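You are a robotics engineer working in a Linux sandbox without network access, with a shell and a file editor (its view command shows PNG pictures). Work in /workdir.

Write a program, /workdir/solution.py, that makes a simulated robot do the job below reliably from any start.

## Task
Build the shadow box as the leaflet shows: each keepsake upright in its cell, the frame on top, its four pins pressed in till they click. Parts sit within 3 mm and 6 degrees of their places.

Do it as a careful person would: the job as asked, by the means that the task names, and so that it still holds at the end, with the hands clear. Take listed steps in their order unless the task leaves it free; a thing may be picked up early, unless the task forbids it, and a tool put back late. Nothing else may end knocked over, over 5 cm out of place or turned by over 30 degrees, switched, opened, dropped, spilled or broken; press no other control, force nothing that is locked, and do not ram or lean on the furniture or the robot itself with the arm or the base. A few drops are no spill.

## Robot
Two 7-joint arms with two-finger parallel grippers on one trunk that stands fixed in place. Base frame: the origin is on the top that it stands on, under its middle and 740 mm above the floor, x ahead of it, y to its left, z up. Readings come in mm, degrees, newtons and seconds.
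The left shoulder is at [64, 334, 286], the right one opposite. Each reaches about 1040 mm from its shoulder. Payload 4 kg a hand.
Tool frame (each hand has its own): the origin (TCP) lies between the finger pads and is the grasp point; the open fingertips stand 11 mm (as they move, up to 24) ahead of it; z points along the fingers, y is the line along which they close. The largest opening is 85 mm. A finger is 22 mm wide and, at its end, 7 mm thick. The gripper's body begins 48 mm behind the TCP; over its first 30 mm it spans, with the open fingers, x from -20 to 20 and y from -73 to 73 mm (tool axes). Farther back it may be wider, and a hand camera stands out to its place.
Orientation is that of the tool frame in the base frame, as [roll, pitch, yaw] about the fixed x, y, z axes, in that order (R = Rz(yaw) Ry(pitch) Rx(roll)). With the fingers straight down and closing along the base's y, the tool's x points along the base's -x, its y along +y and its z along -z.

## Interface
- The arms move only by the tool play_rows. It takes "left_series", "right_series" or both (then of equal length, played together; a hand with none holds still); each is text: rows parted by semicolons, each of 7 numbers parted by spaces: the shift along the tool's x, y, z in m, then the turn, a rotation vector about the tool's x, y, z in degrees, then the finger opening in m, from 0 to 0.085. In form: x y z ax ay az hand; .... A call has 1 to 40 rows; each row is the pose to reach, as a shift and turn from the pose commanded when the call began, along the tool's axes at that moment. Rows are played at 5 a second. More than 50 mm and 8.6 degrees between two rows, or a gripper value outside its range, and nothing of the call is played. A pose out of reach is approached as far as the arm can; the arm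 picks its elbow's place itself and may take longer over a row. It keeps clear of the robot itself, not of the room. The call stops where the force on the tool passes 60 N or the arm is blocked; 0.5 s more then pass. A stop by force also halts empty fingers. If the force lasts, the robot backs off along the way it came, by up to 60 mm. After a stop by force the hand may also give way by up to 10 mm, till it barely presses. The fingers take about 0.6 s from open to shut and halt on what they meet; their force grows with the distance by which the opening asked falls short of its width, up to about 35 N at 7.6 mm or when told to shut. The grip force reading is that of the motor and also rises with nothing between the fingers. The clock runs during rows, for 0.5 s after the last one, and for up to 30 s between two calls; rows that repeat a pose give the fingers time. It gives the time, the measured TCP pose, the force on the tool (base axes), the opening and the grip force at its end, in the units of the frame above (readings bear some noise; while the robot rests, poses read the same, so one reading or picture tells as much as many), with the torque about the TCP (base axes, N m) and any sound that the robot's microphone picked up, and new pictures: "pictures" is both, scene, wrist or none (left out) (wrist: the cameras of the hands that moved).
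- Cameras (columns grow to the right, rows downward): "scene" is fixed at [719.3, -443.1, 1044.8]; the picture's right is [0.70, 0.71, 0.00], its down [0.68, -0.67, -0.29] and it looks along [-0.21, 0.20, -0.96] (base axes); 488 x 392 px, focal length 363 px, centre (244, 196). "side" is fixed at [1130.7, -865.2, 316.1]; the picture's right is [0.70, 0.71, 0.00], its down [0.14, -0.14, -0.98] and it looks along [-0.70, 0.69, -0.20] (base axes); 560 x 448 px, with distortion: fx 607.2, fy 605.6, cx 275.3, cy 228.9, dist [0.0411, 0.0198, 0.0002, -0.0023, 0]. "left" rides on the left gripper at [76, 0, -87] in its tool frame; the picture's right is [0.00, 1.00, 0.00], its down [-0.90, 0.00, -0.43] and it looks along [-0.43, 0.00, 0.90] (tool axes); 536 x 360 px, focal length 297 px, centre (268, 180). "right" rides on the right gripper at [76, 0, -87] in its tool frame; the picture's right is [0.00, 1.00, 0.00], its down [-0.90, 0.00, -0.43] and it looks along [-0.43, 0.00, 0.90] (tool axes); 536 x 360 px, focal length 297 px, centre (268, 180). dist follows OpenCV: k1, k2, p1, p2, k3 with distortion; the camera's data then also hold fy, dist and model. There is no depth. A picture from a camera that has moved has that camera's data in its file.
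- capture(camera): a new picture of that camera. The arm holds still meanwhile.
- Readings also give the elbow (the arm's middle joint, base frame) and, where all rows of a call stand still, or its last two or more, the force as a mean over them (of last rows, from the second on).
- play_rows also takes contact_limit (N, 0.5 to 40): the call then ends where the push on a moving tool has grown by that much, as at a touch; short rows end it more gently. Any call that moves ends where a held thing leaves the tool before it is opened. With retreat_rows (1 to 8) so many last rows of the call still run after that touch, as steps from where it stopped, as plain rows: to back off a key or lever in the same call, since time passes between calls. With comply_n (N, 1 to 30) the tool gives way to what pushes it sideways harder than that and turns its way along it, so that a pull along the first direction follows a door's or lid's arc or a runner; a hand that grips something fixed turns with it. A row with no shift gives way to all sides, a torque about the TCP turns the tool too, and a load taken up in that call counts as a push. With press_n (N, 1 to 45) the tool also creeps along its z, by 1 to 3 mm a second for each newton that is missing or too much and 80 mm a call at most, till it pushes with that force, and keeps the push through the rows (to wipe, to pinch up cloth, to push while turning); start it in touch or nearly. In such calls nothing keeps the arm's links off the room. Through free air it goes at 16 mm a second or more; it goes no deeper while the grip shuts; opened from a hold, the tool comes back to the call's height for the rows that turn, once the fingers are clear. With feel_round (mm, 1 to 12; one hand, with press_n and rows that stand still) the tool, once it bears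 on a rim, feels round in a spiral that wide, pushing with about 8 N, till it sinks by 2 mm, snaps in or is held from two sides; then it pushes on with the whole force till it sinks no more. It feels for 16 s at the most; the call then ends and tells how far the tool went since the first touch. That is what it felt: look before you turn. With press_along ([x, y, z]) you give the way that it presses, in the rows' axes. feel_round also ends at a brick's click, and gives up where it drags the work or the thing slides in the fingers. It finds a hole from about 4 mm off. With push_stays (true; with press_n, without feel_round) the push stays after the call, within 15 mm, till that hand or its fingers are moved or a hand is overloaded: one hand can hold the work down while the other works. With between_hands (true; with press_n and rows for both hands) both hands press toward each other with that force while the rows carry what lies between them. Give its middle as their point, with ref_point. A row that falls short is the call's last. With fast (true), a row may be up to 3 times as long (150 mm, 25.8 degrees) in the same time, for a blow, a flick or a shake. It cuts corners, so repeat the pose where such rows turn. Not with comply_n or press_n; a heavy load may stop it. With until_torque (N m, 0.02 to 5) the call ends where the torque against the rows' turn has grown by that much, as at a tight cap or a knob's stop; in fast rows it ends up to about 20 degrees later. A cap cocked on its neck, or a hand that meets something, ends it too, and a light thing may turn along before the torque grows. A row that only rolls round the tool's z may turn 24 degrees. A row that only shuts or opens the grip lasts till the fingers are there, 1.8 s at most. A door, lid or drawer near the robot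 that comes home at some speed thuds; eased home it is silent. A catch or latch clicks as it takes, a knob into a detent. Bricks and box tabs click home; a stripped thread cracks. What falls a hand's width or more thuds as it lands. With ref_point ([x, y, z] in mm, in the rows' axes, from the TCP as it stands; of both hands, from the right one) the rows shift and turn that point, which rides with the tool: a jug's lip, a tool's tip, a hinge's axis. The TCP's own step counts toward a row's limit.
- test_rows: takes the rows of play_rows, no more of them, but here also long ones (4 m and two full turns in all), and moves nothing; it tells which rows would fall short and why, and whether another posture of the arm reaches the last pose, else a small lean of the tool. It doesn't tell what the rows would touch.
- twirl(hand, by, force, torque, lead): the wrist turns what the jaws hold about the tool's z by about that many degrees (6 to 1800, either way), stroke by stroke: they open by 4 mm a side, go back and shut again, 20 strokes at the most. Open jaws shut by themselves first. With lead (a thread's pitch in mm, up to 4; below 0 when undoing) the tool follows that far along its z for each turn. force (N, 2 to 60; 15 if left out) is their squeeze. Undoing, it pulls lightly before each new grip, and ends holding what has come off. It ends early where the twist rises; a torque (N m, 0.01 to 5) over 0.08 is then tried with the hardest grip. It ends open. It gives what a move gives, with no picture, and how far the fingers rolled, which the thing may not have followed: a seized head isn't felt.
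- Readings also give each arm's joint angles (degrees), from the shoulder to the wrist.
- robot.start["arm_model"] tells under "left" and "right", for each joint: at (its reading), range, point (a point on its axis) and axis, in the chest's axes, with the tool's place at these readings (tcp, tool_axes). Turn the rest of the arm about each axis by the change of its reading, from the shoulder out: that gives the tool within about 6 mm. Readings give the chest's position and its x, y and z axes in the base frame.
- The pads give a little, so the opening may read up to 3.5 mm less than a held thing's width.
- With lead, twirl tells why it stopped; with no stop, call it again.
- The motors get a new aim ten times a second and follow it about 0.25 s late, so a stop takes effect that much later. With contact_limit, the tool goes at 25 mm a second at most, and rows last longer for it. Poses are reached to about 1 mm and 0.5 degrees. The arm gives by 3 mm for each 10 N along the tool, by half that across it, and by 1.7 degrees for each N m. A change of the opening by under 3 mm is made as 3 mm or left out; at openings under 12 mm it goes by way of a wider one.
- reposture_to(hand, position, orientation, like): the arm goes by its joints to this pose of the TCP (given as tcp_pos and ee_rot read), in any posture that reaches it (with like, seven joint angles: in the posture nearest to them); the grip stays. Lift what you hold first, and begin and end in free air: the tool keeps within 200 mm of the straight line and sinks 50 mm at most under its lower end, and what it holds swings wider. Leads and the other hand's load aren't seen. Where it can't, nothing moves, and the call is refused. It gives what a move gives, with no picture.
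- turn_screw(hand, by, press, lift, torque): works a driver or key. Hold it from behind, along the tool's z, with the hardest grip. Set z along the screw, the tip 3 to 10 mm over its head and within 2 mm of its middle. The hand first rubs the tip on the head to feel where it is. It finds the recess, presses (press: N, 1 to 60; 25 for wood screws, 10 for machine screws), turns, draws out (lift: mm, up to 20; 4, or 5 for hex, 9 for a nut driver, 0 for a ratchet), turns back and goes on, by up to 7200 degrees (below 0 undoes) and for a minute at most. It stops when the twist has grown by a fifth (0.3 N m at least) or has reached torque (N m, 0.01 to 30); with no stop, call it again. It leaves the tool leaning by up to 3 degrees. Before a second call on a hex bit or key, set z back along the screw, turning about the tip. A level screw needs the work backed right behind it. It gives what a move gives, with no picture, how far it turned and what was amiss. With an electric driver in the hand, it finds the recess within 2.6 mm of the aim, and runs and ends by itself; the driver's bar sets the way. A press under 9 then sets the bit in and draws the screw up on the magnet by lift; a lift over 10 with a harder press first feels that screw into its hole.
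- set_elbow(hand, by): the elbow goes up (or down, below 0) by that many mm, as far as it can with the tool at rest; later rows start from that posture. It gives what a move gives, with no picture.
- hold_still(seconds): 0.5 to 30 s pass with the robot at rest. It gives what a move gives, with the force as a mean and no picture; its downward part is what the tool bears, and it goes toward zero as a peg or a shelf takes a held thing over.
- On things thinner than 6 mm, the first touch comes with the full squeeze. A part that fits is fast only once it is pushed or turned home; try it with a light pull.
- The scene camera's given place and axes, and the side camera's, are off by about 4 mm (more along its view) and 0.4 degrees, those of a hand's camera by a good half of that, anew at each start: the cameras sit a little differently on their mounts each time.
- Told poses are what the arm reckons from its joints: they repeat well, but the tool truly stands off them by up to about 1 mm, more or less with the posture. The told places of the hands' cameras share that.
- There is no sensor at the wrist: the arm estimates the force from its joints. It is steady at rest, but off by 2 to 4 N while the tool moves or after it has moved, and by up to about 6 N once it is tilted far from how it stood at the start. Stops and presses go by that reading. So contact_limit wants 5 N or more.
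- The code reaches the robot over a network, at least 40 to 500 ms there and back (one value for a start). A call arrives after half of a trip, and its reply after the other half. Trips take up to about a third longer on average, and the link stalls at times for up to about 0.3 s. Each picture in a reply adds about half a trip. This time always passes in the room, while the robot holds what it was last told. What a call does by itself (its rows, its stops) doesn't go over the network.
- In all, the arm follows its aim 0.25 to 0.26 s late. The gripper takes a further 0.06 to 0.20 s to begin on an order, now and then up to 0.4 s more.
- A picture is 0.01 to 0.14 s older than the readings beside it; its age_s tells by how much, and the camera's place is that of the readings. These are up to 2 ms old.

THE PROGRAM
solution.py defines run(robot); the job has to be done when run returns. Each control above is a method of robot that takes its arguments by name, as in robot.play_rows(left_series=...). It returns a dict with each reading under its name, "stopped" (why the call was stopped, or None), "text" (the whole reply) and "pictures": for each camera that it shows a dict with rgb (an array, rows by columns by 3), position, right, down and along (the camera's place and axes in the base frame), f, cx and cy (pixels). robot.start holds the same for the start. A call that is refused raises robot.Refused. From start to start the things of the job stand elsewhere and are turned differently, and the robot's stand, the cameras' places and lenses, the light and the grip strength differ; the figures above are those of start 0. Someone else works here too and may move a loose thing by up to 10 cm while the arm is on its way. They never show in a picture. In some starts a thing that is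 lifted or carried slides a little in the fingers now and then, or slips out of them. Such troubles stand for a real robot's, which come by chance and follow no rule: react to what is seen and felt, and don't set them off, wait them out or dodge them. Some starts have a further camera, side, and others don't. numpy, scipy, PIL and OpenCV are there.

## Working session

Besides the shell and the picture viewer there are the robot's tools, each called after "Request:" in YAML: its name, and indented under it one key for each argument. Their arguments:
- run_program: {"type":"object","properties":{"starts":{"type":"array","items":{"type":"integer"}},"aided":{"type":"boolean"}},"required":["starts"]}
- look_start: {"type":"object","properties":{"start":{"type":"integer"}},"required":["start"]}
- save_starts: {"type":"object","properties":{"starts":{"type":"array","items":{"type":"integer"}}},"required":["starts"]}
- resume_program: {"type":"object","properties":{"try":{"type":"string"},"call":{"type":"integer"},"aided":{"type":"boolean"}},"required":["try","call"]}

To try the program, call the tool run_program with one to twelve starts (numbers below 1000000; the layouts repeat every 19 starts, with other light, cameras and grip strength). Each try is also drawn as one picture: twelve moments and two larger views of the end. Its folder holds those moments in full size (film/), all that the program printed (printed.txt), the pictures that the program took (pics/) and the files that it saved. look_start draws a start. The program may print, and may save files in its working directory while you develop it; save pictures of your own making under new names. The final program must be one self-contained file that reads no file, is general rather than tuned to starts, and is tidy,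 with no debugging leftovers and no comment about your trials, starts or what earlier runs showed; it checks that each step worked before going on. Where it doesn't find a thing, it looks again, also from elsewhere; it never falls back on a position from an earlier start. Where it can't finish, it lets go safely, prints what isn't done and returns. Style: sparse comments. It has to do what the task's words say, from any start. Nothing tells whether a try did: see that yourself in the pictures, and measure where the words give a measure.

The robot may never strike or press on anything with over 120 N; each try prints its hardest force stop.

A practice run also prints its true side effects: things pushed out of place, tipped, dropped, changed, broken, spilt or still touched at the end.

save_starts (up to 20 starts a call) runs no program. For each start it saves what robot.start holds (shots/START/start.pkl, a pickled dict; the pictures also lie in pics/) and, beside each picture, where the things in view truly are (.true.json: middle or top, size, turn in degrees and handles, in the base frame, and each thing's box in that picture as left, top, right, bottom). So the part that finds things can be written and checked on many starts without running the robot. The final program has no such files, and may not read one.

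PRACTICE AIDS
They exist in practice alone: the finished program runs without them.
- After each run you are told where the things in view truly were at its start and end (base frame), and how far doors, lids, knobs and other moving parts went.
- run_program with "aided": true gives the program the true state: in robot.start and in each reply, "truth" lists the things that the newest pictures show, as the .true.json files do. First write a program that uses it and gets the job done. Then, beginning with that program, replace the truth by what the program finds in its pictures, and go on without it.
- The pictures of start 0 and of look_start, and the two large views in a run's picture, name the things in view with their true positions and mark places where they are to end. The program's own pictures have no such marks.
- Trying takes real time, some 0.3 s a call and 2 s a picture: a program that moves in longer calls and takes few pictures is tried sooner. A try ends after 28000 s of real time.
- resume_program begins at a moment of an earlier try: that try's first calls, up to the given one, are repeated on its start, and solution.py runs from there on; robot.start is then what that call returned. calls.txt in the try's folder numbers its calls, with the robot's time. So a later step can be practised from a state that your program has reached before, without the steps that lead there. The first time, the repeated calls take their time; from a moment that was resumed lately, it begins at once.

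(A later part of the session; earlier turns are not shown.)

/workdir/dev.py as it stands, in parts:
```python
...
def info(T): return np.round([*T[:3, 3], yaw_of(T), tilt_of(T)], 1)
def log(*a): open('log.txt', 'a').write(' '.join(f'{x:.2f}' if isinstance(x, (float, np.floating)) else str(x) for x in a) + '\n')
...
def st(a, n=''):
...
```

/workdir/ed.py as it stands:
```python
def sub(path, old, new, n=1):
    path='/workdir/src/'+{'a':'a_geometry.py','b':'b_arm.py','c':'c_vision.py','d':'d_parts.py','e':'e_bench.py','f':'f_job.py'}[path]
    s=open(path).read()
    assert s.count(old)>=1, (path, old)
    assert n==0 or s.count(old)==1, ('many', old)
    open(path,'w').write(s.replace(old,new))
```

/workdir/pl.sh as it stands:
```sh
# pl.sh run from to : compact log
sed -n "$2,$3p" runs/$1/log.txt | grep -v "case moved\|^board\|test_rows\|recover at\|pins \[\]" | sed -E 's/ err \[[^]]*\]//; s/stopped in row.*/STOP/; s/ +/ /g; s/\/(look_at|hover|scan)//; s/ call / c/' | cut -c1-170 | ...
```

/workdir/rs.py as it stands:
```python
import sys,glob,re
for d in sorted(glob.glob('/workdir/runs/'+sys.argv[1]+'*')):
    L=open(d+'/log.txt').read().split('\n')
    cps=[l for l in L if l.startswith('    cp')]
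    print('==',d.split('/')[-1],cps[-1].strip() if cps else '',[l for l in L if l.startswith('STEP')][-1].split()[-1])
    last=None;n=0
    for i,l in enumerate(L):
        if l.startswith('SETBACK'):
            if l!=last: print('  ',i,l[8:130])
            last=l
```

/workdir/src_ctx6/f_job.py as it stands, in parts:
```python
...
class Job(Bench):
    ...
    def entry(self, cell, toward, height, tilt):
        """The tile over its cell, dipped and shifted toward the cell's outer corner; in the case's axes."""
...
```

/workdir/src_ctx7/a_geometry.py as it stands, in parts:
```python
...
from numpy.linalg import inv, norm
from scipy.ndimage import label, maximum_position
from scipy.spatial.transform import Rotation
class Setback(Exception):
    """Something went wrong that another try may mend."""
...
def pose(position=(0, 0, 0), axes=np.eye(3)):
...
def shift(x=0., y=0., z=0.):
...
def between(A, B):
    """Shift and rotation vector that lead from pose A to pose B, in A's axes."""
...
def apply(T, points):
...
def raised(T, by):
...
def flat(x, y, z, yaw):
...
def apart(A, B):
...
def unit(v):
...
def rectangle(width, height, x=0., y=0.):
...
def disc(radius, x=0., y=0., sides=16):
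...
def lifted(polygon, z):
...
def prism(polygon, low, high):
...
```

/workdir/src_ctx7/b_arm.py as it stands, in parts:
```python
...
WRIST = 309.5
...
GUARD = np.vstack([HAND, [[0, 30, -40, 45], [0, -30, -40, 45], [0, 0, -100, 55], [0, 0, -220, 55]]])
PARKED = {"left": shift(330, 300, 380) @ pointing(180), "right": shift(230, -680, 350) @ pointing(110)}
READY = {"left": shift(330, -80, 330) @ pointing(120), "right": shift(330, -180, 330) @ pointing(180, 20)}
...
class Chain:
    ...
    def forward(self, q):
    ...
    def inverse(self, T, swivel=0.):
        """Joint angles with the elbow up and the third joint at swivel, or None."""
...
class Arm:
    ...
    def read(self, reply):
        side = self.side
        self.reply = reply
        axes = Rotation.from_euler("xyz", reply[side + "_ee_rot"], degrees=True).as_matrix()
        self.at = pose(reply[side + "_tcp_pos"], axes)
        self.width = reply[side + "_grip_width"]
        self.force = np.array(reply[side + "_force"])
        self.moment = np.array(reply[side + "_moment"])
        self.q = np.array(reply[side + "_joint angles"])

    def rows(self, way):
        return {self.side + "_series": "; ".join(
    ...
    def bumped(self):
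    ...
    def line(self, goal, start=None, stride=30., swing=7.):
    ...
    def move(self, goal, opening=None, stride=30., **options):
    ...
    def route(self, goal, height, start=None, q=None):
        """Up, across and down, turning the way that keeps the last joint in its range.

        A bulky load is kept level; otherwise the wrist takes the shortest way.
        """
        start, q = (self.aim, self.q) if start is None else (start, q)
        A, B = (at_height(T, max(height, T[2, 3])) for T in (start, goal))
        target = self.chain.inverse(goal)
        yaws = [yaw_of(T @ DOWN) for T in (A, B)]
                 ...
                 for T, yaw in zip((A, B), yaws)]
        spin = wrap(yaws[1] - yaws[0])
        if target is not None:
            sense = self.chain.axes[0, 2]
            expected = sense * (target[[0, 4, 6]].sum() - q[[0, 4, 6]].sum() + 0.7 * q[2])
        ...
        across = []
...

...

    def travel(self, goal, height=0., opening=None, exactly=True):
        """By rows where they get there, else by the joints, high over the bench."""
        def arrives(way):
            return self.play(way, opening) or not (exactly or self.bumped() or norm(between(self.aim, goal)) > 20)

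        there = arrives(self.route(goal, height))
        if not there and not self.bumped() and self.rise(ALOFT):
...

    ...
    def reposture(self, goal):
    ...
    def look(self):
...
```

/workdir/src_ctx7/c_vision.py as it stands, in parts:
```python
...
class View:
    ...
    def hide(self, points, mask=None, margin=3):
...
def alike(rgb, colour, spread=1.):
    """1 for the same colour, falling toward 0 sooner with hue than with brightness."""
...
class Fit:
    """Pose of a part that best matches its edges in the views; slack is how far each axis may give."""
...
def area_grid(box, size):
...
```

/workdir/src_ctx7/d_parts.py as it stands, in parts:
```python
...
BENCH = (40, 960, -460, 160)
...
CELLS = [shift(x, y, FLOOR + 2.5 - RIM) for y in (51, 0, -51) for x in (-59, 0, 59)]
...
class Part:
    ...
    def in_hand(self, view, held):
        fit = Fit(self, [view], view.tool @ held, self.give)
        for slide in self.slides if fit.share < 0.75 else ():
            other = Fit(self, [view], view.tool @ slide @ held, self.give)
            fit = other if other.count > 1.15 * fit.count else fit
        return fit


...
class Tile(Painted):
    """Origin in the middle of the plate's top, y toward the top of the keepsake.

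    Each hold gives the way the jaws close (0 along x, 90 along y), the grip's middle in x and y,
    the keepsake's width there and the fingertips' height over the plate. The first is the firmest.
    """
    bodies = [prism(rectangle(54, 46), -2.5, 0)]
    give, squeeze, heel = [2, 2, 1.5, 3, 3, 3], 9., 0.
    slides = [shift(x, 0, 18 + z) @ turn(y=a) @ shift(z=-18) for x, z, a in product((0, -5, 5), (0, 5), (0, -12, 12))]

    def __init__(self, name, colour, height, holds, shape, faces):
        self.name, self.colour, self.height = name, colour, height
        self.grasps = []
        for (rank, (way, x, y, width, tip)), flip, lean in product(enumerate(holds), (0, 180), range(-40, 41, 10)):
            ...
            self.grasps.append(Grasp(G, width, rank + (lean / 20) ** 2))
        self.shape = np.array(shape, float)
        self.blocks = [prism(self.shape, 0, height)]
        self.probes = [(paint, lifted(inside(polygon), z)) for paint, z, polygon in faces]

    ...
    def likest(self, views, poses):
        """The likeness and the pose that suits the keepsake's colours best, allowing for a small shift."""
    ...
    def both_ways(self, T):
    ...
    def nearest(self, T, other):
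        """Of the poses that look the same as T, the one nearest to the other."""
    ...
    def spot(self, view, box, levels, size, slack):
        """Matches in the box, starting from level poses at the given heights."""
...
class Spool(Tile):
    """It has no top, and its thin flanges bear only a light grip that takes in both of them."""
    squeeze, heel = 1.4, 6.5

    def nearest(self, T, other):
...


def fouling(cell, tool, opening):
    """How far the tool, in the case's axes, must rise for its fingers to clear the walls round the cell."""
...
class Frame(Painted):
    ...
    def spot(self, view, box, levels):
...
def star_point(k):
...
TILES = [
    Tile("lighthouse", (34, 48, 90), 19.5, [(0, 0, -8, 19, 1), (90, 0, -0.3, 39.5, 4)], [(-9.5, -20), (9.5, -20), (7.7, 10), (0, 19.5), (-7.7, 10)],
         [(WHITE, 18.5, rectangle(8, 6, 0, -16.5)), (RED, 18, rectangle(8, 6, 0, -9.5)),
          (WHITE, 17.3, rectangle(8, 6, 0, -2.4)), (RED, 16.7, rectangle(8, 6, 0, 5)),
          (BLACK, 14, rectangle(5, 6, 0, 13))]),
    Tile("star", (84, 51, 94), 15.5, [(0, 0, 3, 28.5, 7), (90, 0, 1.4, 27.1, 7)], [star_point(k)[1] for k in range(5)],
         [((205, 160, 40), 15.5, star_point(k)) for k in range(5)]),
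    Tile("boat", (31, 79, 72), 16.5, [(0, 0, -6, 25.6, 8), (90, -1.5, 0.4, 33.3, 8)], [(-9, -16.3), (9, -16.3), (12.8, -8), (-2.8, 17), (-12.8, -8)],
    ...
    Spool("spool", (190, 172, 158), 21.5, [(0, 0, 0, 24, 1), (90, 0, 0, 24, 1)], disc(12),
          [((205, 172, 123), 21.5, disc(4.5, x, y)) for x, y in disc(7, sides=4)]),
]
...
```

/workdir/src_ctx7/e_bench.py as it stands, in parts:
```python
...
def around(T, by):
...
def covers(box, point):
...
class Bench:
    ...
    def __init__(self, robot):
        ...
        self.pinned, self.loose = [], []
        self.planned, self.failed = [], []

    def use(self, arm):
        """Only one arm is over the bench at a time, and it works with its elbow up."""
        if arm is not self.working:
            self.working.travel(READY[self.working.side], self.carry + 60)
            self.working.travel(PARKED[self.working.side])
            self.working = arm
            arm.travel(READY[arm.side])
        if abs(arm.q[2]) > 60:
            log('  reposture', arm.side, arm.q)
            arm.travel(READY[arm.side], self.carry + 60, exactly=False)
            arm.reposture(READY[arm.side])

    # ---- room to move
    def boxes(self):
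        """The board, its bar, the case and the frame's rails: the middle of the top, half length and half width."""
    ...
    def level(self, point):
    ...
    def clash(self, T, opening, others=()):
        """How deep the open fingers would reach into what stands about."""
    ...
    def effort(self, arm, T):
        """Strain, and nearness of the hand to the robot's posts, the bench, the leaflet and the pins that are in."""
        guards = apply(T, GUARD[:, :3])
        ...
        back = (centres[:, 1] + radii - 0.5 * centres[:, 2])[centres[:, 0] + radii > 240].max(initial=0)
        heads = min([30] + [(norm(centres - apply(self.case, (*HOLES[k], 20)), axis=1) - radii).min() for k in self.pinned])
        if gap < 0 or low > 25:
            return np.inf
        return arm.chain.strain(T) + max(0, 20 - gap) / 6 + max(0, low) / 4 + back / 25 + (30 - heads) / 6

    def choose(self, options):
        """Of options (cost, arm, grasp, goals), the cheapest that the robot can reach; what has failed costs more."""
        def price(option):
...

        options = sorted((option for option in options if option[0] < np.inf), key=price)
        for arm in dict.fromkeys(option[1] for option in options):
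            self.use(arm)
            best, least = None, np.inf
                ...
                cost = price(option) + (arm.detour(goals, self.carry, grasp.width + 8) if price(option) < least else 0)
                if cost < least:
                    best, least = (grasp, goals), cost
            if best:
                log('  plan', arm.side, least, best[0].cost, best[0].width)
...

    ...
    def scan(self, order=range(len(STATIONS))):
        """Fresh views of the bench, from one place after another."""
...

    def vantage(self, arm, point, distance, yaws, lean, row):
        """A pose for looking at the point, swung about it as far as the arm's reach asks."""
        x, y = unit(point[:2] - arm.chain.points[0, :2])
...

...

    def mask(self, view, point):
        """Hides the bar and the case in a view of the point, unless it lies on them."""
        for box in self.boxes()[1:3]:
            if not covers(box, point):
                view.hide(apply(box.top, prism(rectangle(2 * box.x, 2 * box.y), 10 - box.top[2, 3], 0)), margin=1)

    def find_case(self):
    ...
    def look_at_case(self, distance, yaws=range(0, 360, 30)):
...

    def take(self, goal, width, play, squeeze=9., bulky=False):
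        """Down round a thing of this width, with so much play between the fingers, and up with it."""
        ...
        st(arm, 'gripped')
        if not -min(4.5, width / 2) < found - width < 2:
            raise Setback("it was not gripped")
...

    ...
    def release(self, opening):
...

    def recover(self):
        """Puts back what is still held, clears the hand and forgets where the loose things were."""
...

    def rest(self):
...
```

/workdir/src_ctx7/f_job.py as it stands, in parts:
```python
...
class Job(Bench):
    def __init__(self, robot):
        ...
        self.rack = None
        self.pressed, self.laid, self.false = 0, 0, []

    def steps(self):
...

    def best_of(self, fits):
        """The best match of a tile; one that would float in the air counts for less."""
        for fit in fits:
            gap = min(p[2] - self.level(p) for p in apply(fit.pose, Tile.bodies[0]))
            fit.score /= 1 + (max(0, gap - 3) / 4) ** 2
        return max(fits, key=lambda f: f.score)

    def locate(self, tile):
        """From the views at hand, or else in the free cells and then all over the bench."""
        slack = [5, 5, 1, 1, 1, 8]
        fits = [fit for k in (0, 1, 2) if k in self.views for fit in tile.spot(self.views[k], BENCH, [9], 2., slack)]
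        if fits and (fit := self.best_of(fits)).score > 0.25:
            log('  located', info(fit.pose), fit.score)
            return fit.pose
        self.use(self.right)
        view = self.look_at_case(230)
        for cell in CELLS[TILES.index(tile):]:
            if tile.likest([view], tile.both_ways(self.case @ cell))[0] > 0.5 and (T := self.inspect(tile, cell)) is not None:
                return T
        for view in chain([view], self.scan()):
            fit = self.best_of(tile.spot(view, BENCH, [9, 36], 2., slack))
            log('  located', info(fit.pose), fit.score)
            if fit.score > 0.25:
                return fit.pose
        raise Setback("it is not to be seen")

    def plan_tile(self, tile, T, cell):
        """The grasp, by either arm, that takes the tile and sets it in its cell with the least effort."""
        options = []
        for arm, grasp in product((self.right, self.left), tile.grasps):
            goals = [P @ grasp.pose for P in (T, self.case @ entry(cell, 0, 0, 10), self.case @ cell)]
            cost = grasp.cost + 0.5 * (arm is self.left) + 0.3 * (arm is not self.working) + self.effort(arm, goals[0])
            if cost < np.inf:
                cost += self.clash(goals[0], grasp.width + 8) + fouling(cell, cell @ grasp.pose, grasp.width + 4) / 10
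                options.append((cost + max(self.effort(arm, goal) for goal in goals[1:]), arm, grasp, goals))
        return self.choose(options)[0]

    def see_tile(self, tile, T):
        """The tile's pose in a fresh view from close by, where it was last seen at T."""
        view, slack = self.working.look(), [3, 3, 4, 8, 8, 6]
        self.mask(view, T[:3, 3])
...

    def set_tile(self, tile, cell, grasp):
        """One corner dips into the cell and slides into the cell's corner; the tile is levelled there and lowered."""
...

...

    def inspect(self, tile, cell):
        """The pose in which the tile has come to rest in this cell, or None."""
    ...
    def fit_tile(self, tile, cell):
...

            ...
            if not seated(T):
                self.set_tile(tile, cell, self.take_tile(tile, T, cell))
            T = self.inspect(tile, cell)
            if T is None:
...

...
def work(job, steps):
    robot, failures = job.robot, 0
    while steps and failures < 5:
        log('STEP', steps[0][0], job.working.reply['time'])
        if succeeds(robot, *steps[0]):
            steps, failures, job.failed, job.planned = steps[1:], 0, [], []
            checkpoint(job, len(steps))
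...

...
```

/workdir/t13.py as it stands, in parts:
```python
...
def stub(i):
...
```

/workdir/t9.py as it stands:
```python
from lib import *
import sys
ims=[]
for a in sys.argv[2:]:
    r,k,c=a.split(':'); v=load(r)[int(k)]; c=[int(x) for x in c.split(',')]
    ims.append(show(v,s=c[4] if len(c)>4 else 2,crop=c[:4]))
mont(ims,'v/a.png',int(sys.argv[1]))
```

```bash
cd /workdir && cat > e6.py <<'E'
from ed import sub
# ---- elbow
sub('b','"left": shift(330, 300, 380)','"left": shift(330, 230, 380)')
sub('b','''        self.q = np.array(reply[side + "_joint angles"])
''','''        self.q = np.array(reply[side + "_joint angles"])
        self.elbow = np.array(reply[side + "_elbow"])
''')
sub('b','''        if target is not None:
            sense''','''        if target is not None and abs(target[6]) < 170:
            sense''')
sub('b','''    def travel(self, goal, height=0., opening=None, exactly=True):
        """By rows where they get there, else by the joints, high over the bench."""
        def arrives(way):
            return self.play(way, opening) or not (exactly or self.bumped() or norm(between(self.aim, goal)) > 20)

''','''    def lift_elbow(self):
        shoulder = self.chain.points[1]
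        axis = unit(apply(self.at, (0, 0, -WRIST)) - shoulder)
        out = self.elbow - shoulder - axis * (axis @ (self.elbow - shoulder))
        if norm(out) * norm(axis[:2]) - out[2] > 22:
            log('  elbow', self.side, self.q)
            self.read(self.robot.set_elbow(hand=self.side, by=300))

    def travel(self, goal, height=0., opening=None, exactly=True):
        """By rows where they get there, else by the joints, high over the bench.

        The rows go in stages, as the elbow sinks while the hand turns.
        """
        def arrives(way):
            for first in range(0, len(way), 12):
                stage = self.line(way[first], stride=40, swing=8.3) + way[first + 1:first + 12]
                reached = self.play(stage, opening)
                if self.bumped() or norm(between(self.aim, stage[-1])) > 20:
                    return False
                self.lift_elbow()
            return reached or not exactly or self.move(goal)

''')
sub('e','''        """Only one arm is over the bench at a time, and it works with its elbow up."""
        if arm is not self.working:
            self.working.travel(READY[self.working.side], self.carry + 60)
            self.working.travel(PARKED[self.working.side])
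            self.working = arm
            arm.travel(READY[arm.side])
        if abs(arm.q[2]) > 60:
            log('  reposture', arm.side, arm.q)
            arm.travel(READY[arm.side], self.carry + 60, exactly=False)
            arm.reposture(READY[arm.side])
''','''        """Only one arm is over the bench at a time, and it begins untwisted."""
        if arm is not self.working:
            self.rest()
            self.working.reposture(PARKED[self.working.side])
            self.working = arm
            arm.reposture(READY[arm.side])
        elif abs(arm.q[2]) > 60:
            log('  reposture', arm.side, arm.q)
            self.rest()
            arm.reposture(READY[arm.side])
''')
sub('e','''        """Strain, and nearness of the hand to the robot's posts, the bench, the leaflet and the pins that are in."""''',
'''        """Strain, and nearness of the hand to the robot's posts, the bench, what borders it and the pins that are in."""''')
sub('e','''        heads = min(''','''        beyond = (centres[:, 0] + radii - 850)[centres[:, 2] - radii < 220].max(initial=0)
        heads = min(''')
sub('e','''+ back / 25 + (30''','''+ back / 25 + beyond / 20 + (30''')
sub('e','''        self.planned, self.failed = [], []
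''','''        self.planned, self.failed, self.false = [], [], []
''')
sub('e','''        for arm in dict.fromkeys(option[1] for option in options):
''','''        self.planned = [option[3][0] for option in options[:1]]
        for arm in dict.fromkeys(option[1] for option in options):
''')
sub('e','''    def choose(self, options):
''','''    def transfers(self, T, takes, ends, extra=lambda tool: 0):
        """Options for a thing at T: the cheapest takes (cost, arm, grasp), each with its cheapest ends (cost, pose)."""
        options = []
        for cost, arm, grasp in sorted((take for take in takes if take[0] < np.inf), key=lambda take: take[0])[:8]:
            tools = [P @ grasp.pose for _, P in ends]
            costs = [cost + end[0] + self.effort(arm, tool) + extra(tool) for end, tool in zip(ends, tools)]
            options += [(costs[k], arm, grasp, [T @ grasp.pose, tools[k]]) for k in np.argsort(costs)[:2]]
        return options

    def choose(self, options):
''')
# ---- looking
sub('e','''        """A pose for looking at the point, swung about it as far as the arm's reach asks."""''',
'''        """A pose with a clear sight of the point, swung about it as far as the arm's reach asks."""''')
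sub('e','''                if cost < least:
                    best, least = T, cost
        if best is None:''','''                if cost < least and cost + 2 * (hidden := self.hidden(point, apply(T, arm.mount[:3, 3]))) < least:
                    best, least = T, cost + 2 * hidden
        if best is None:''')
sub('e','''    def vantage(''','''    def hidden(self, point, eye):
        return any(self.level(p) > p[2] for p in point + np.arange(3, 45, 3)[:, None] * unit(eye - point))

    def vantage(''')
sub('e','''    def mask(self, view, point):
        """Hides the bar and the case in a view of the point, unless it lies on them."""
        for box in self.boxes()[1:3]:
            if not covers(box, point):
                view.hide(apply(box.top, prism(rectangle(2 * box.x, 2 * box.y), 10 - box.top[2, 3], 0)), margin=1)
''','''    def mask(self, view, point, behind=True):
        """Hides the bar and the case in a view of a point beside them; if asked, also where they stand behind it."""
        for top, x, y in self.boxes()[1:3]:
            p, eye = apply(inv(top), [point, view.pose[:3, 3]])[:, :2]
            outside = np.abs(p) > (x, y)
            if outside.any() and (behind or not (outside & (eye * np.sign(p) > (x, y))).any()):
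                view.hide(apply(top, prism(rectangle(2 * x, 2 * y), 10 - top[2, 3], 0)), margin=1)

    def bare_spots(self, view, radius):
        """A few places on the board with so much bare wood round them, or as much as there is."""
        grid = area_grid((-125, 125, -142, 110), 2.)
        points = apply(self.board, lifted(grid.reshape(-1, 2), 0))
        colours, seen = view.colours(points)
        bare = (alike(colours, np.median(colours[seen], 0), 1.3) > 0.5) & seen
        room = 2 * distance_transform_edt(np.pad(bare.reshape(grid.shape[:2]), 1))[1:-1, 1:-1].ravel()
        spots = []
        for point in sorted(points[room >= min(radius, room.max() - 2)], key=lambda p: -p[0] - 0.3 * p[1]):
            if len(spots) < 4 and all(norm(point - spot) > 40 for spot in spots):
                spots.append(point)
        return spots
''')
sub('a','import label, maximum_position','import distance_transform_edt, label, maximum_position')
sub('e','''    def take(self, goal, width, play, squeeze=9., bulky=False):''','''    def take(self, goal, width, play, squeeze=9., bulky=False, least=None):''')
sub('e','''        if not -min(4.5, width / 2) < found - width < 2:''','''        if not (least or max(width - 4.5, width / 2)) < found < width + 2:''')
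sub('e','''    def recover(self):''','''    def lay(self, goal):
        arm = self.working
        arm.travel(raised(goal, 14), self.carry)
        arm.move(goal, stride=2, contact_limit=6)
        st(arm, 'laid')
        self.release(arm.width + 8)

    def recover(self):''')
# ---- in hand
sub('d','''        fit = Fit(self, [view], view.tool @ held, self.give)
        for slide in self.slides if fit.share < 0.75 else ():
            other = Fit(self, [view], view.tool @ slide @ held, self.give)
            fit = other if other.count > 1.15 * fit.count else fit
        return fit
''','''        def centred(fit):
            return abs((inv(view.tool) @ fit.pose @ inv(held))[1, 3]) < 4

        fit = Fit(self, [view], view.tool @ held, self.give)
        if not centred(fit):
            fit = Fit(self, [view], view.tool @ held, np.divide(self.give, 4), (3, 2, 2))
        for slide in self.slides if fit.share < 0.75 else ():
            other = Fit(self, [view], view.tool @ slide @ held, self.give)
            fit = other if other.count > 1.15 * fit.count and centred(other) else fit
        return fit
''')
# ---- tiles
sub('d','''    give, squeeze, heel = [2, 2, 1.5, 3, 3, 3], 9., 0.''','''    give, heel = [2, 2, 1.5, 3, 3, 3], 0.''')
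sub('d','''    def __init__(self, name, colour, height, holds, shape, faces):
        self.name, self.colour, self.height = name, colour, height
''','''    def __init__(self, name, colour, height, holds, shape, faces, squeeze=9.):
        self.name, self.colour, self.squeeze = name, colour, squeeze
''')
sub('d','''        self.shape = np.array(shape, float)
        self.blocks = [prism(self.shape, 0, height)]''','''        self.blocks = [prism(np.array(shape, float), 0, height)]''')
sub('d','''    """It has no top, and its thin flanges bear only a light grip that takes in both of them."""
    squeeze, heel = 1.4, 6.5
''','''    """It has no top, its wood looks much like the board, and the grip has to take in both of its thin flanges."""
    heel = 6.5

    def match(self, views, guess, slack):
        fit = super().match(views, guess, slack)
        fit.score **= 2
        return fit
''')
sub('d','''for x, y in disc(7, sides=4)]),''','''for x, y in disc(7, sides=4)], squeeze=1.4),''')
sub('d','''star_point(k)) for k in range(5)]),''','''star_point(k)) for k in range(5)], squeeze=1.9),''')
sub('d','''    the keepsake's width there and the fingertips' height over the plate. The first is the firmest.
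''','''    the keepsake's width there and the fingertips' height over the plate. The first is the firmest.
    Squeeze is how far under that width the jaws are sent; it is small for brittle keepsakes.
''')
s=open('/workdir/src/f_job.py').read()
a,b=s.index('    def best_of(self'),s.index('    def set_tile(')
s=s[:a]+'''    def best_of(self, fits):
        """Score and pose of a tile's best match; it counts less if it floats, or where a close look found nothing."""
        def score(fit):
            gap = min(p[2] - self.level(p) for p in apply(fit.pose, Tile.bodies[0]))
            missed = any(apart(fit.pose, T) < 15 for T in self.false)
            return fit.score / (1 + (max(0, gap - 3) / 4) ** 2) * (0.6 if missed else 1)

        return max(((score(fit), fit.pose) for fit in fits), key=lambda match: match[0], default=(0, None))

    def locate(self, tile):
        """From the views at hand, or else in the free cells and then all over the bench."""
        slack = [5, 5, 1, 1, 1, 8]
        score, T = self.best_of(fit for view in self.views.values() for fit in tile.spot(view, BENCH, [9], 2., slack))
        log('  located', info(T) if score else None, score)
        if score > 0.4:
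            return T
        self.use(self.right)
        view, fits = self.look_at_case(230), []
        for cell in CELLS[TILES.index(tile):]:
            if tile.likest([view], tile.both_ways(self.case @ cell))[0] > 0.5 and (T := self.inspect(tile, cell)) is not None:
                return T
        for view in chain([view], self.scan((0, 2, 4, 1, 5, 3))):
            fits += tile.spot(view, BENCH, [9, 36], 2., slack)
            score, T = self.best_of(fits)
            log('  located', info(T), score)
            if score > 0.45:
                break
        if score < 0.22:
            raise Setback("it is not to be seen")
        return T

    def takes(self, tile, T):
        for arm, grasp in product((self.right, self.left), tile.grasps):
            cost = grasp.cost + 0.5 * (arm is self.left) + 0.3 * (arm is not self.working) + self.effort(arm, T @ grasp.pose)
            if cost < np.inf:
                yield cost + self.clash(T @ grasp.pose, grasp.width + 8), arm, grasp

    def setting(self, arm, grasp, cell):
        """The cost of setting a tile in the cell with this grasp, and the tool's poses for it."""
        goals = [self.case @ P @ grasp.pose for P in (entry(cell, 0, 0, 10), cell)]
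        return fouling(cell, cell @ grasp.pose, grasp.width + 4) / 10 + max(self.effort(arm, T) for T in goals), goals

    def ways_to_cell(self, tile, cell, T):
        options = []
        for cost, arm, grasp in self.takes(tile, T):
            effort, goals = self.setting(arm, grasp, cell)
            options.append((cost + effort, arm, grasp, [T @ grasp.pose] + goals))
        return options

    def see_tile(self, tile, T):
        """The tile's pose in a fresh view from close by, where it was last seen at T."""
        view, slack, in_case = self.working.look(), [3, 3, 4, 8, 8, 6], self.level(T[:3, 3]) == self.case[2, 3]
        self.mask(view, T[:3, 3])
        self.false = [P for P in self.false if apart(P, T) > 15]
        fits = [tile.match([view], T, slack)]
        if self.best_of(fits)[0] < 0.6:
            fits += tile.spot(view, around(T, 70), [T[2, 3] - 5, T[2, 3] + 3], 1., slack)
        score, seen = self.best_of(fits)
        log('  seen', info(seen), score)
        if score > (0.25 if in_case else 0.48):
            return tile.nearest(seen, T)
        if in_case and tile.likest([view], [T])[0] > 0.6:
            return T
        self.false.append(T)
        raise Setback("it is no longer where it was")

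    def take_tile(self, tile, T, ways):
        """Takes the tile by the best of the ways that there are from its pose; tells the grasp and the tool's goal."""
        for _ in range(5):
            grasp, goals = self.choose(ways(T))
            arm, over = self.working, raised(goals[0], 35)
            arm.travel(over, self.carry if apart(over, arm.aim) > 30 else 0, 70)
            before, T = T, self.see_tile(tile, T)
            change = between(before, T)
            if norm(change[:3]) < 5 and norm(change[3:]) < 5:
                play = next((play for play in (12, 8) if self.clash(T @ grasp.pose, grasp.width + play) == 0), 5)
                self.take(T @ grasp.pose, grasp.width, play, tile.squeeze)
                return grasp, goals[-1]
        raise Setback("its place cannot be made out")

    def bring_near(self, tile, cell, T):
        """A tile that no hand takes to its cell with ease is first laid out on the board. Tells its pose."""
        direct = min((way[0] for way in self.ways_to_cell(tile, cell, T)), default=np.inf) + len(self.failed)
        if direct < 4:
            return T
        spots = self.bare_spots(next(self.scan([0])), 42)
        easy = sorted(((grasp.cost + self.setting(arm, grasp, cell)[0], arm, grasp)
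                       for arm, grasp in product((self.right, self.left), tile.grasps)), key=lambda way: way[0])[:6]
        ends = [(min(cost + self.effort(arm, P @ grasp.pose) for cost, arm, grasp in easy), P)
                for P in (flat(x, y, z + 2.5, yaw) for (x, y, z), yaw in product(spots, range(0, 360, 30)))]

        def ways(T):
            return self.transfers(T, self.takes(tile, T), ends)

        log('  relay', direct, min((way[0] for way in ways(T)), default=np.inf), np.array(spots).round().tolist())
        if min((way[0] for way in ways(T)), default=np.inf) > direct - 1:
            return T
        grasp, goal = self.take_tile(tile, T, ways)
        self.lay(goal)
        return goal @ inv(grasp.pose)

'''+s[b:]
open('/workdir/src/f_job.py','w').write(s)
sub('f','''                self.set_tile(tile, cell, self.take_tile(tile, T, cell))
''','''                T = self.bring_near(tile, cell, T)
                self.set_tile(tile, cell, self.take_tile(tile, T, partial(self.ways_to_cell, tile, cell))[0])
''')
sub('f','''        self.pressed, self.laid, self.false = 0, 0, []''','''        self.pressed = self.laid = 0''')
sub('f','''job.failed, job.planned = steps[1:], 0, [], []''','''job.failed, job.planned, job.false = steps[1:], 0, [], [], []''')
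sub('f','failures < 5','failures < 6')
E
python3 e6.py && python3 - <<'E'
exec(open('/workdir/t13.py').read().split("if __name__")[0])
job,t=stub(0)
for a in (job.left,job.right):
    q0,q1=a.chain.inverse(PARKED[a.side]),a.chain.inverse(READY[a.side]); print(q0,q1)
    print([a.chain.forward(q0+(q1-q0)*s)[0][:3,3].round().tolist() for s in np.linspace(0,1,7)])
E
grep -n "self.case = \|self.case, \|self.case =" src/*.py
```

```text
[ 20.05  -3.57   0.    96.61  -0.    86.96 -20.06] [56.48 24.98  0.   70.13 -0.   84.9   3.51]
[[330.0, 230.0, 380.0], [349.0, 187.0, 379.0], [362.0, 138.0, 375.0], [367.0, 86.0, 368.0], [364.0, 31.0, 358.0], [351.0, -24.0, 345.0], [330.0, -80.0, 330.0]]
[-64.28  10.58   0.    86.76   0.01  82.67  -5.71] [ 42.21 -11.34   0.   115.61  15.28  61.47 -47.9 ]
[[230.0, -680.0, 350.0], [309.0, -610.0, 348.0], [363.0, -525.0, 346.0], [391.0, -433.0, 343.0], [394.0, -341.0, 340.0], [372.0, -255.0, 335.0], [330.0, -180.0, 330.0]]
src/e_bench.py:30:        self.case = self.board = self.source = None
src/e_bench.py:51:        rails = [Box(at_height(self.case, self.height) @ shift(x, y), width / 2, height / 2)
src/e_bench.py:54:                Box(self.case, 99, 87)] + rails
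src/e_bench.py:77:        heads = min([30] + [(norm(centres - apply(self.case, (*HOLES[k], 20)), axis=1) - radii).min() for k in self.pinned])
src/e_bench.py:179:                    self.case = levelled(best.pose, RIM)
src/e_bench.py:196:        case = levelled(calibrate(arm, CASE, views, levelled(self.case, RIM)), RIM)
src/e_bench.py:202:        self.case, arm.gain = case, arm.gain * CASE.balance(views, case)
src/e_bench.py:207:            view.hide(apply(self.case, prism(disc(8, *HOLES[k]), 10, 36)))
src/e_bench.py:208:        fit = Fit(self.top, [view], levelled(self.case, self.height), [3, 3, 0.7, .05, .05, 2])
src/e_bench.py:211:            for guess in search(self.top, [view], around(self.case, within), self.height, 2., yaws, 3):
src/e_bench.py:214:        log('  case moved', between(self.case, raised(fit.pose, RIM - self.height))[[0, 1, 2, 5]], fit.share, fit.count, fit.doubt[[0, 1, 5]])
src/e_bench.py:217:        self.case = raised(fit.pose, RIM - self.height)
src/e_bench.py:264:            before, goal = self.case, self.case @ place @ inv(held)
src/f_job.py:46:                if n == length and not covers(Box(self.case, 99, 87), T[:3, 3]):
src/f_job.py:307:        log('  frame on', between(self.case, fit.pose), fit.score, heights)
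src/f_job.py:310:        self.top, self.height, self.case = FRAME, heights.mean(), levelled(fit.pose, RIM)
src/f_job.py:318:            view.hide(apply(self.case, prism(rectangle(200, 176), -RIM, 25)))
src/f_job.py:393:        hole = at_height(self.case, self.height) @ shift(*HOLES[k])
src/f_job.py:398:        self.case = shift(*(fit.pose - hole)[:2, 3]) @ self.case
```

```bash
cd /workdir && python3 rs.py 043 | grep -A14 "start15\|start6\|start9" | grep "==\|pin" | cut -c1-110; ./pl.sh 043_start15 330 470 | cut -c1-150 | tail -45
```

```text
== 043_start15 cp 1 call 464 1110.20
   322 a pin something is in the way of the fingers
   420 a pin it is no longer where it was
== 043_start18 cp 0 call 514 938.30
   278 a pin it is no longer where it was
== 043_start19 cp 0 call 534 1081.10
   370 a pin something is in the way of the fingers
== 043_start3 cp 3 call 409 986.90
   298 a pin it is no longer where it was
   330 a pin something is in the way of the fingers
   340 a pin stopped in row 26 (left hand): the arm was blocked (upper arm on something outside); the commande
   343 a pin stopped in row 4 (left hand): the arm was blocked (upper arm on something outside); the commanded
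   358 a pin it is no longer where it was
   371 a pin something is in the way of the fingers
== 043_start4 cp 0 call 648 1301.40
== 043_start6 cp 1 call 508 1092.70
   325 a pin something is in the way of the fingers
   354 a pin it does not click
   373 a pin it is no longer where it was
   433 a pin something is in the way of the fingers
   459 a pin it is no longer where it was
== 043_start8 cp 10 call 243 529.60
== 043_start9 cp 1 call 664 1620.00
   392 a pin it slipped out of the fingers
   452 a pin stopped in row 5 (right hand): the arm was blocked (hand on something outside); the commanded pos
   518 a pin it is no longer where it was
STEP a pin 930.90
 #87 pin_views r c467 #88 pin_views r c470 #89 pin_views l c476pins [(False, 205.0, -29.0, 14.0, 146, 0.55)]
 plan left 31.82 6.50 31
 #90 look_at_pin l c479 close [(False, 202.9, -28.9, 14.4, 151, 0.8)]
 plan left 25.78 6.50 31
 #91 take_pin l c482 two views [-0.02 -0.07 0.22 0.35 -4.66 -0. ] 0.75
 in the way at [207.2 -13.9 49.6] F [0.2 0.7 0.5] w 36.30 STOP
SETBACK a pin something is in the way of the fingers
STEP a pin 969.40
 #92 pin_views r c492 #93 pin_views r c495 #94 pin_views l c501pins [(False, 204.0, -29.0, 6.0, 146, 0.57)]
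 plan right 29.37 6.50 31
 #95 look_at_pin r c507 close [(False, 202.0, -29.4, 14.7, 151, 0.86)]
 plan right 26.62 6.50 31
 #96 take_pin r c510 two views [-0.03 -0.03 -0.07 0.29 1.19 0. ] 0.83
 in the way at [204.9 -14.9 49.5] F [-0.6 0.7 1.4] w 36.30 STOP
SETBACK a pin something is in the way of the fingers
STEP a pin 1026.50
 #97 pin_views r c517 #98 pin_views r c520 #99 pin_views l c526pins [(False, 204.0, -29.0, 6.0, 145, 0.59)]
 plan right 31.21 5.50 31
 #100 look_at_pin r c532 close [(False, 202.0, -29.1, 14.5, 152, 0.83)]
 plan right 26.88 4.50 31
 #101 take_pin r c535 two views [-1.06 -0.08 0.2 0.86 1.47 0. ] 0.82
 in the way at [201.6 -22. 54. ] F [-0.1 0.2 3.2] w 36.30 STOP
SETBACK a pin something is in the way of the fingers
STEP a pin 1075.30
 #102 pin_views r c542 #103 pin_views r c545 #104 pin_views l c551pins [(False, 203.0, -28.0, 6.0, 145, 0.56)]
 plan left 29.57 5.50 31
 #105 look_at_pin l c554 close [(False, 202.7, -28.9, 14.5, 151, 0.81)]
 plan left 28.40 6.50 31
 #106 take_pin l c557 two views [ 0.43 0. 0.09 -0.09 3.57 0. ] 0.00
SETBACK a pin it is no longer where it was
STEP a pin 1110.20
 #107 pin_views r c565 #108 pin_views r c568 #109 pin_views l c574 #110 pin_views l c577pins [(False, 397.0, 101.0, 6.0, -168, 0.57), (False, 363.0, 1
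 plan right 5.85 0.00 13
 #111 look_at_pin r c583 close []
 plan right 7.75 0.00 13
 #112 look_at_pin r c586 close []
 plan left 10.42 0.00 13
 #113 look_at_pin l c592 close []
 #114 pin_views r c598 #115 pin_views r c601 #116 look_at_case r c603pins [(False, 503.0, -135.0, 43.0, 160, 0.62)]
 plan right 1.64 0.00 13
 #117 look_at_pin r c606 close [(False, 500.2, -129.5, 42.7, 161, 0.62)]
 plan right 3.48 0.00 13
 #118 take_pin r c609 two views [ 0.86 -0.04 0.02 0.8 -5.36 0. ] 0.01
SETBACK a pin it is no longer where it was
```

```bash
cd /workdir && ./pl.sh 043_start9 385 560 | cut -c1-130 | grep -v "^ plan" | head -48; rm -f v/a.png; python3 t9.py 4 043_start15:90:168,30,368,230,2 043_start15:95:168,30,368,230,2 043_start15:106:168,60,368,260,2 043_start15:100:168,30,368,230,2
```

```text
pins [(False, 399.0, -265.0, 7.0, 96, 0.82)]
 #93 look_at_pin l c502 close [(False, 396.7, -264.1, 6.5, 97, 0.86)]
 #94 take_pin l c505 two views [ 1.57 0.11 -0.25 0.34 -0.22 0. ] 0.68
 gripped at [ 392.6 -261. 26.8] F [1.2 0.9 1.7] w 30.80 
SETBACK a pin it slipped out of the fingers
STEP a pin 1000.80
 #95 pin_views r c518pins [(False, 406.0, -279.0, 7.0, 4, 0.69), (False, 456.0, 99.0, 7.0, 174, 0.41)]
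 #96 look_at_pin l c524 close [(False, 429.4, -269.9, 54.3, 167, 0.64), (False, 392.4, -279.6, 6.4, 179, 0.58)]
 #97 take_pin l c527 two views [-0.9 -0.01 0.01 -0.38 -4.54 -0. ] 0.60
 gripped at [ 394.4 -280. 25.7] F [ 0.1 -0.6 3.9] w 12.80 
 laid at [ 305.3 -216.1 34.8] F [-0.2 -0.8 0.2] w 12.80 
 #98 look_at_pin r c541 close [(False, 316.8, -211.5, 14.6, 60, 0.63)]
 #99 take_pin l c547 two views [-0.93 2.38 1.62 -0.94 -0.21 0. ] 0.79
 gripped at [ 311.9 -216.1 32.2] F [-1. -0.8 3.6] w 12.80 
 laid at [ 309.1 -214.3 32.7] F [ 1.5 -1.8 1. ] w 12.80 
 #100 look_at_pin r c561 close [(False, 315.1, -209.7, 14.4, 62, 0.62)]
 #101 take_pin l c567 two views [-0.85 2.49 1.63 -1.93 -0.03 -0. ] 0.81
 gripped at [ 309. -215.2 32.1] F [-0.5 0.8 3. ] w 12.80 
 laid at [ 309.4 -216.1 33.2] F [ 0.4 -0.2 -0.1] w 12.80 
 #102 look_at_pin r c581 close [(False, 309.1, -211.1, 14.5, 116, 0.62)]
 #103 take_pin r c589 two views [ -0.39 0.4 0.14 -0.16 -12.92 0. ] 0.93
 gripped at [ 314.9 -222.4 33.9] F [-0.7 0.2 8.2] w 12.80 
 #104 insert_pin r c595 in hand [ 1.73 0.05 -0.81 0.48 -6.1 -0. ] 0.83 34.00 12.80
 hole [-1.94 2.96] 0.20 2.00
 #105 regain_case r c597 #106 insert_pin r c599 in hand [ 1.65 -0.74 0.77 0.05 -11.04 0.03] 0.80 45.00 12.80
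 hole [0.2 0.38] 1.00 9.00
 peck -24.9 at [ 443.3 -127.1 93.2] F [-1.2 -2.1 7.1] w 12.80 STOP
 peck -12.6 at [ 464.9 -161.8 106.5] F [ 0.6 -0.4 3. ] w 12.80 STOP
 peck 1.9 at [ 476.5 -179. 105.3] F [-0.7 -0.1 2.1] w 12.80 STOP
 peck 2.6 at [ 478.2 -181.9 104.6] F [-2.2 0.3 7. ] w 12.80 
 peck 1.9 at [ 475.9 -182.2 105.3] F [-0.2 0.1 3.1] w 12.80 STOP
 peck 2.5 at [ 479.1 -180.2 104.7] F [ 1.9 -2. 3.1] w 12.80 STOP
 peck 2.0 at [ 475.7 -176.9 105.2] F [ 0.7 -1.9 2.5] w 12.80 STOP
 peck 1.6 at [ 479.3 -183.3 105.6] F [-1.2 3. 2.6] w 12.80 STOP
SETBACK a pin STOP
STEP a pin 1241.80
 #107 pin_views r c631pins [(False, 463.0, -313.0, 7.0, 71, 0.61)]
 #108 look_at_pin r c634 close [(False, 442.3, -287.8, 6.5, 115, 0.5)]
 #109 pin_views r c637pins [(False, 195.0, 46.0, 6.0, -76, 0.69), (False, 456.0, 100.0, 7.0, 168, 0.52)]
 #110 look_at_pin r c640 close [(False, 196.0, 46.9, 6.4, -79, 0.84)]
 #111 take_pin r c643 two views [-0.36 -0.1 -0.05 0.89 -0.88 -0. ] 0.84
 gripped at [193.1 58.7 26. ] F [ 0.9 -1. 3.2] w 12.80 
 #112 insert_pin r c649 in hand [-0.16 -0.66 0.1 -0.22 0.64 0. ] 1.00 60.00 12.80
 hole [0. 0.] 0.00 0.00
 #113 regain_case r c651 #114 insert_pin r c653 in hand [ 0.08 -0.23 -0.11 0.76 0.39 0. ] 0.95 54.00 12.80
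 hole [0.29 0.5 ] 1.00 10.00
 peck 6.2 at [ 446.5 -157.1 71.8] F [-1. -1.6 0.9] w 12.80 
 in 10.6 at [ 446.6 -157.2 67.4] F [-1.9 -2.2 8.3] w 13.20 
```

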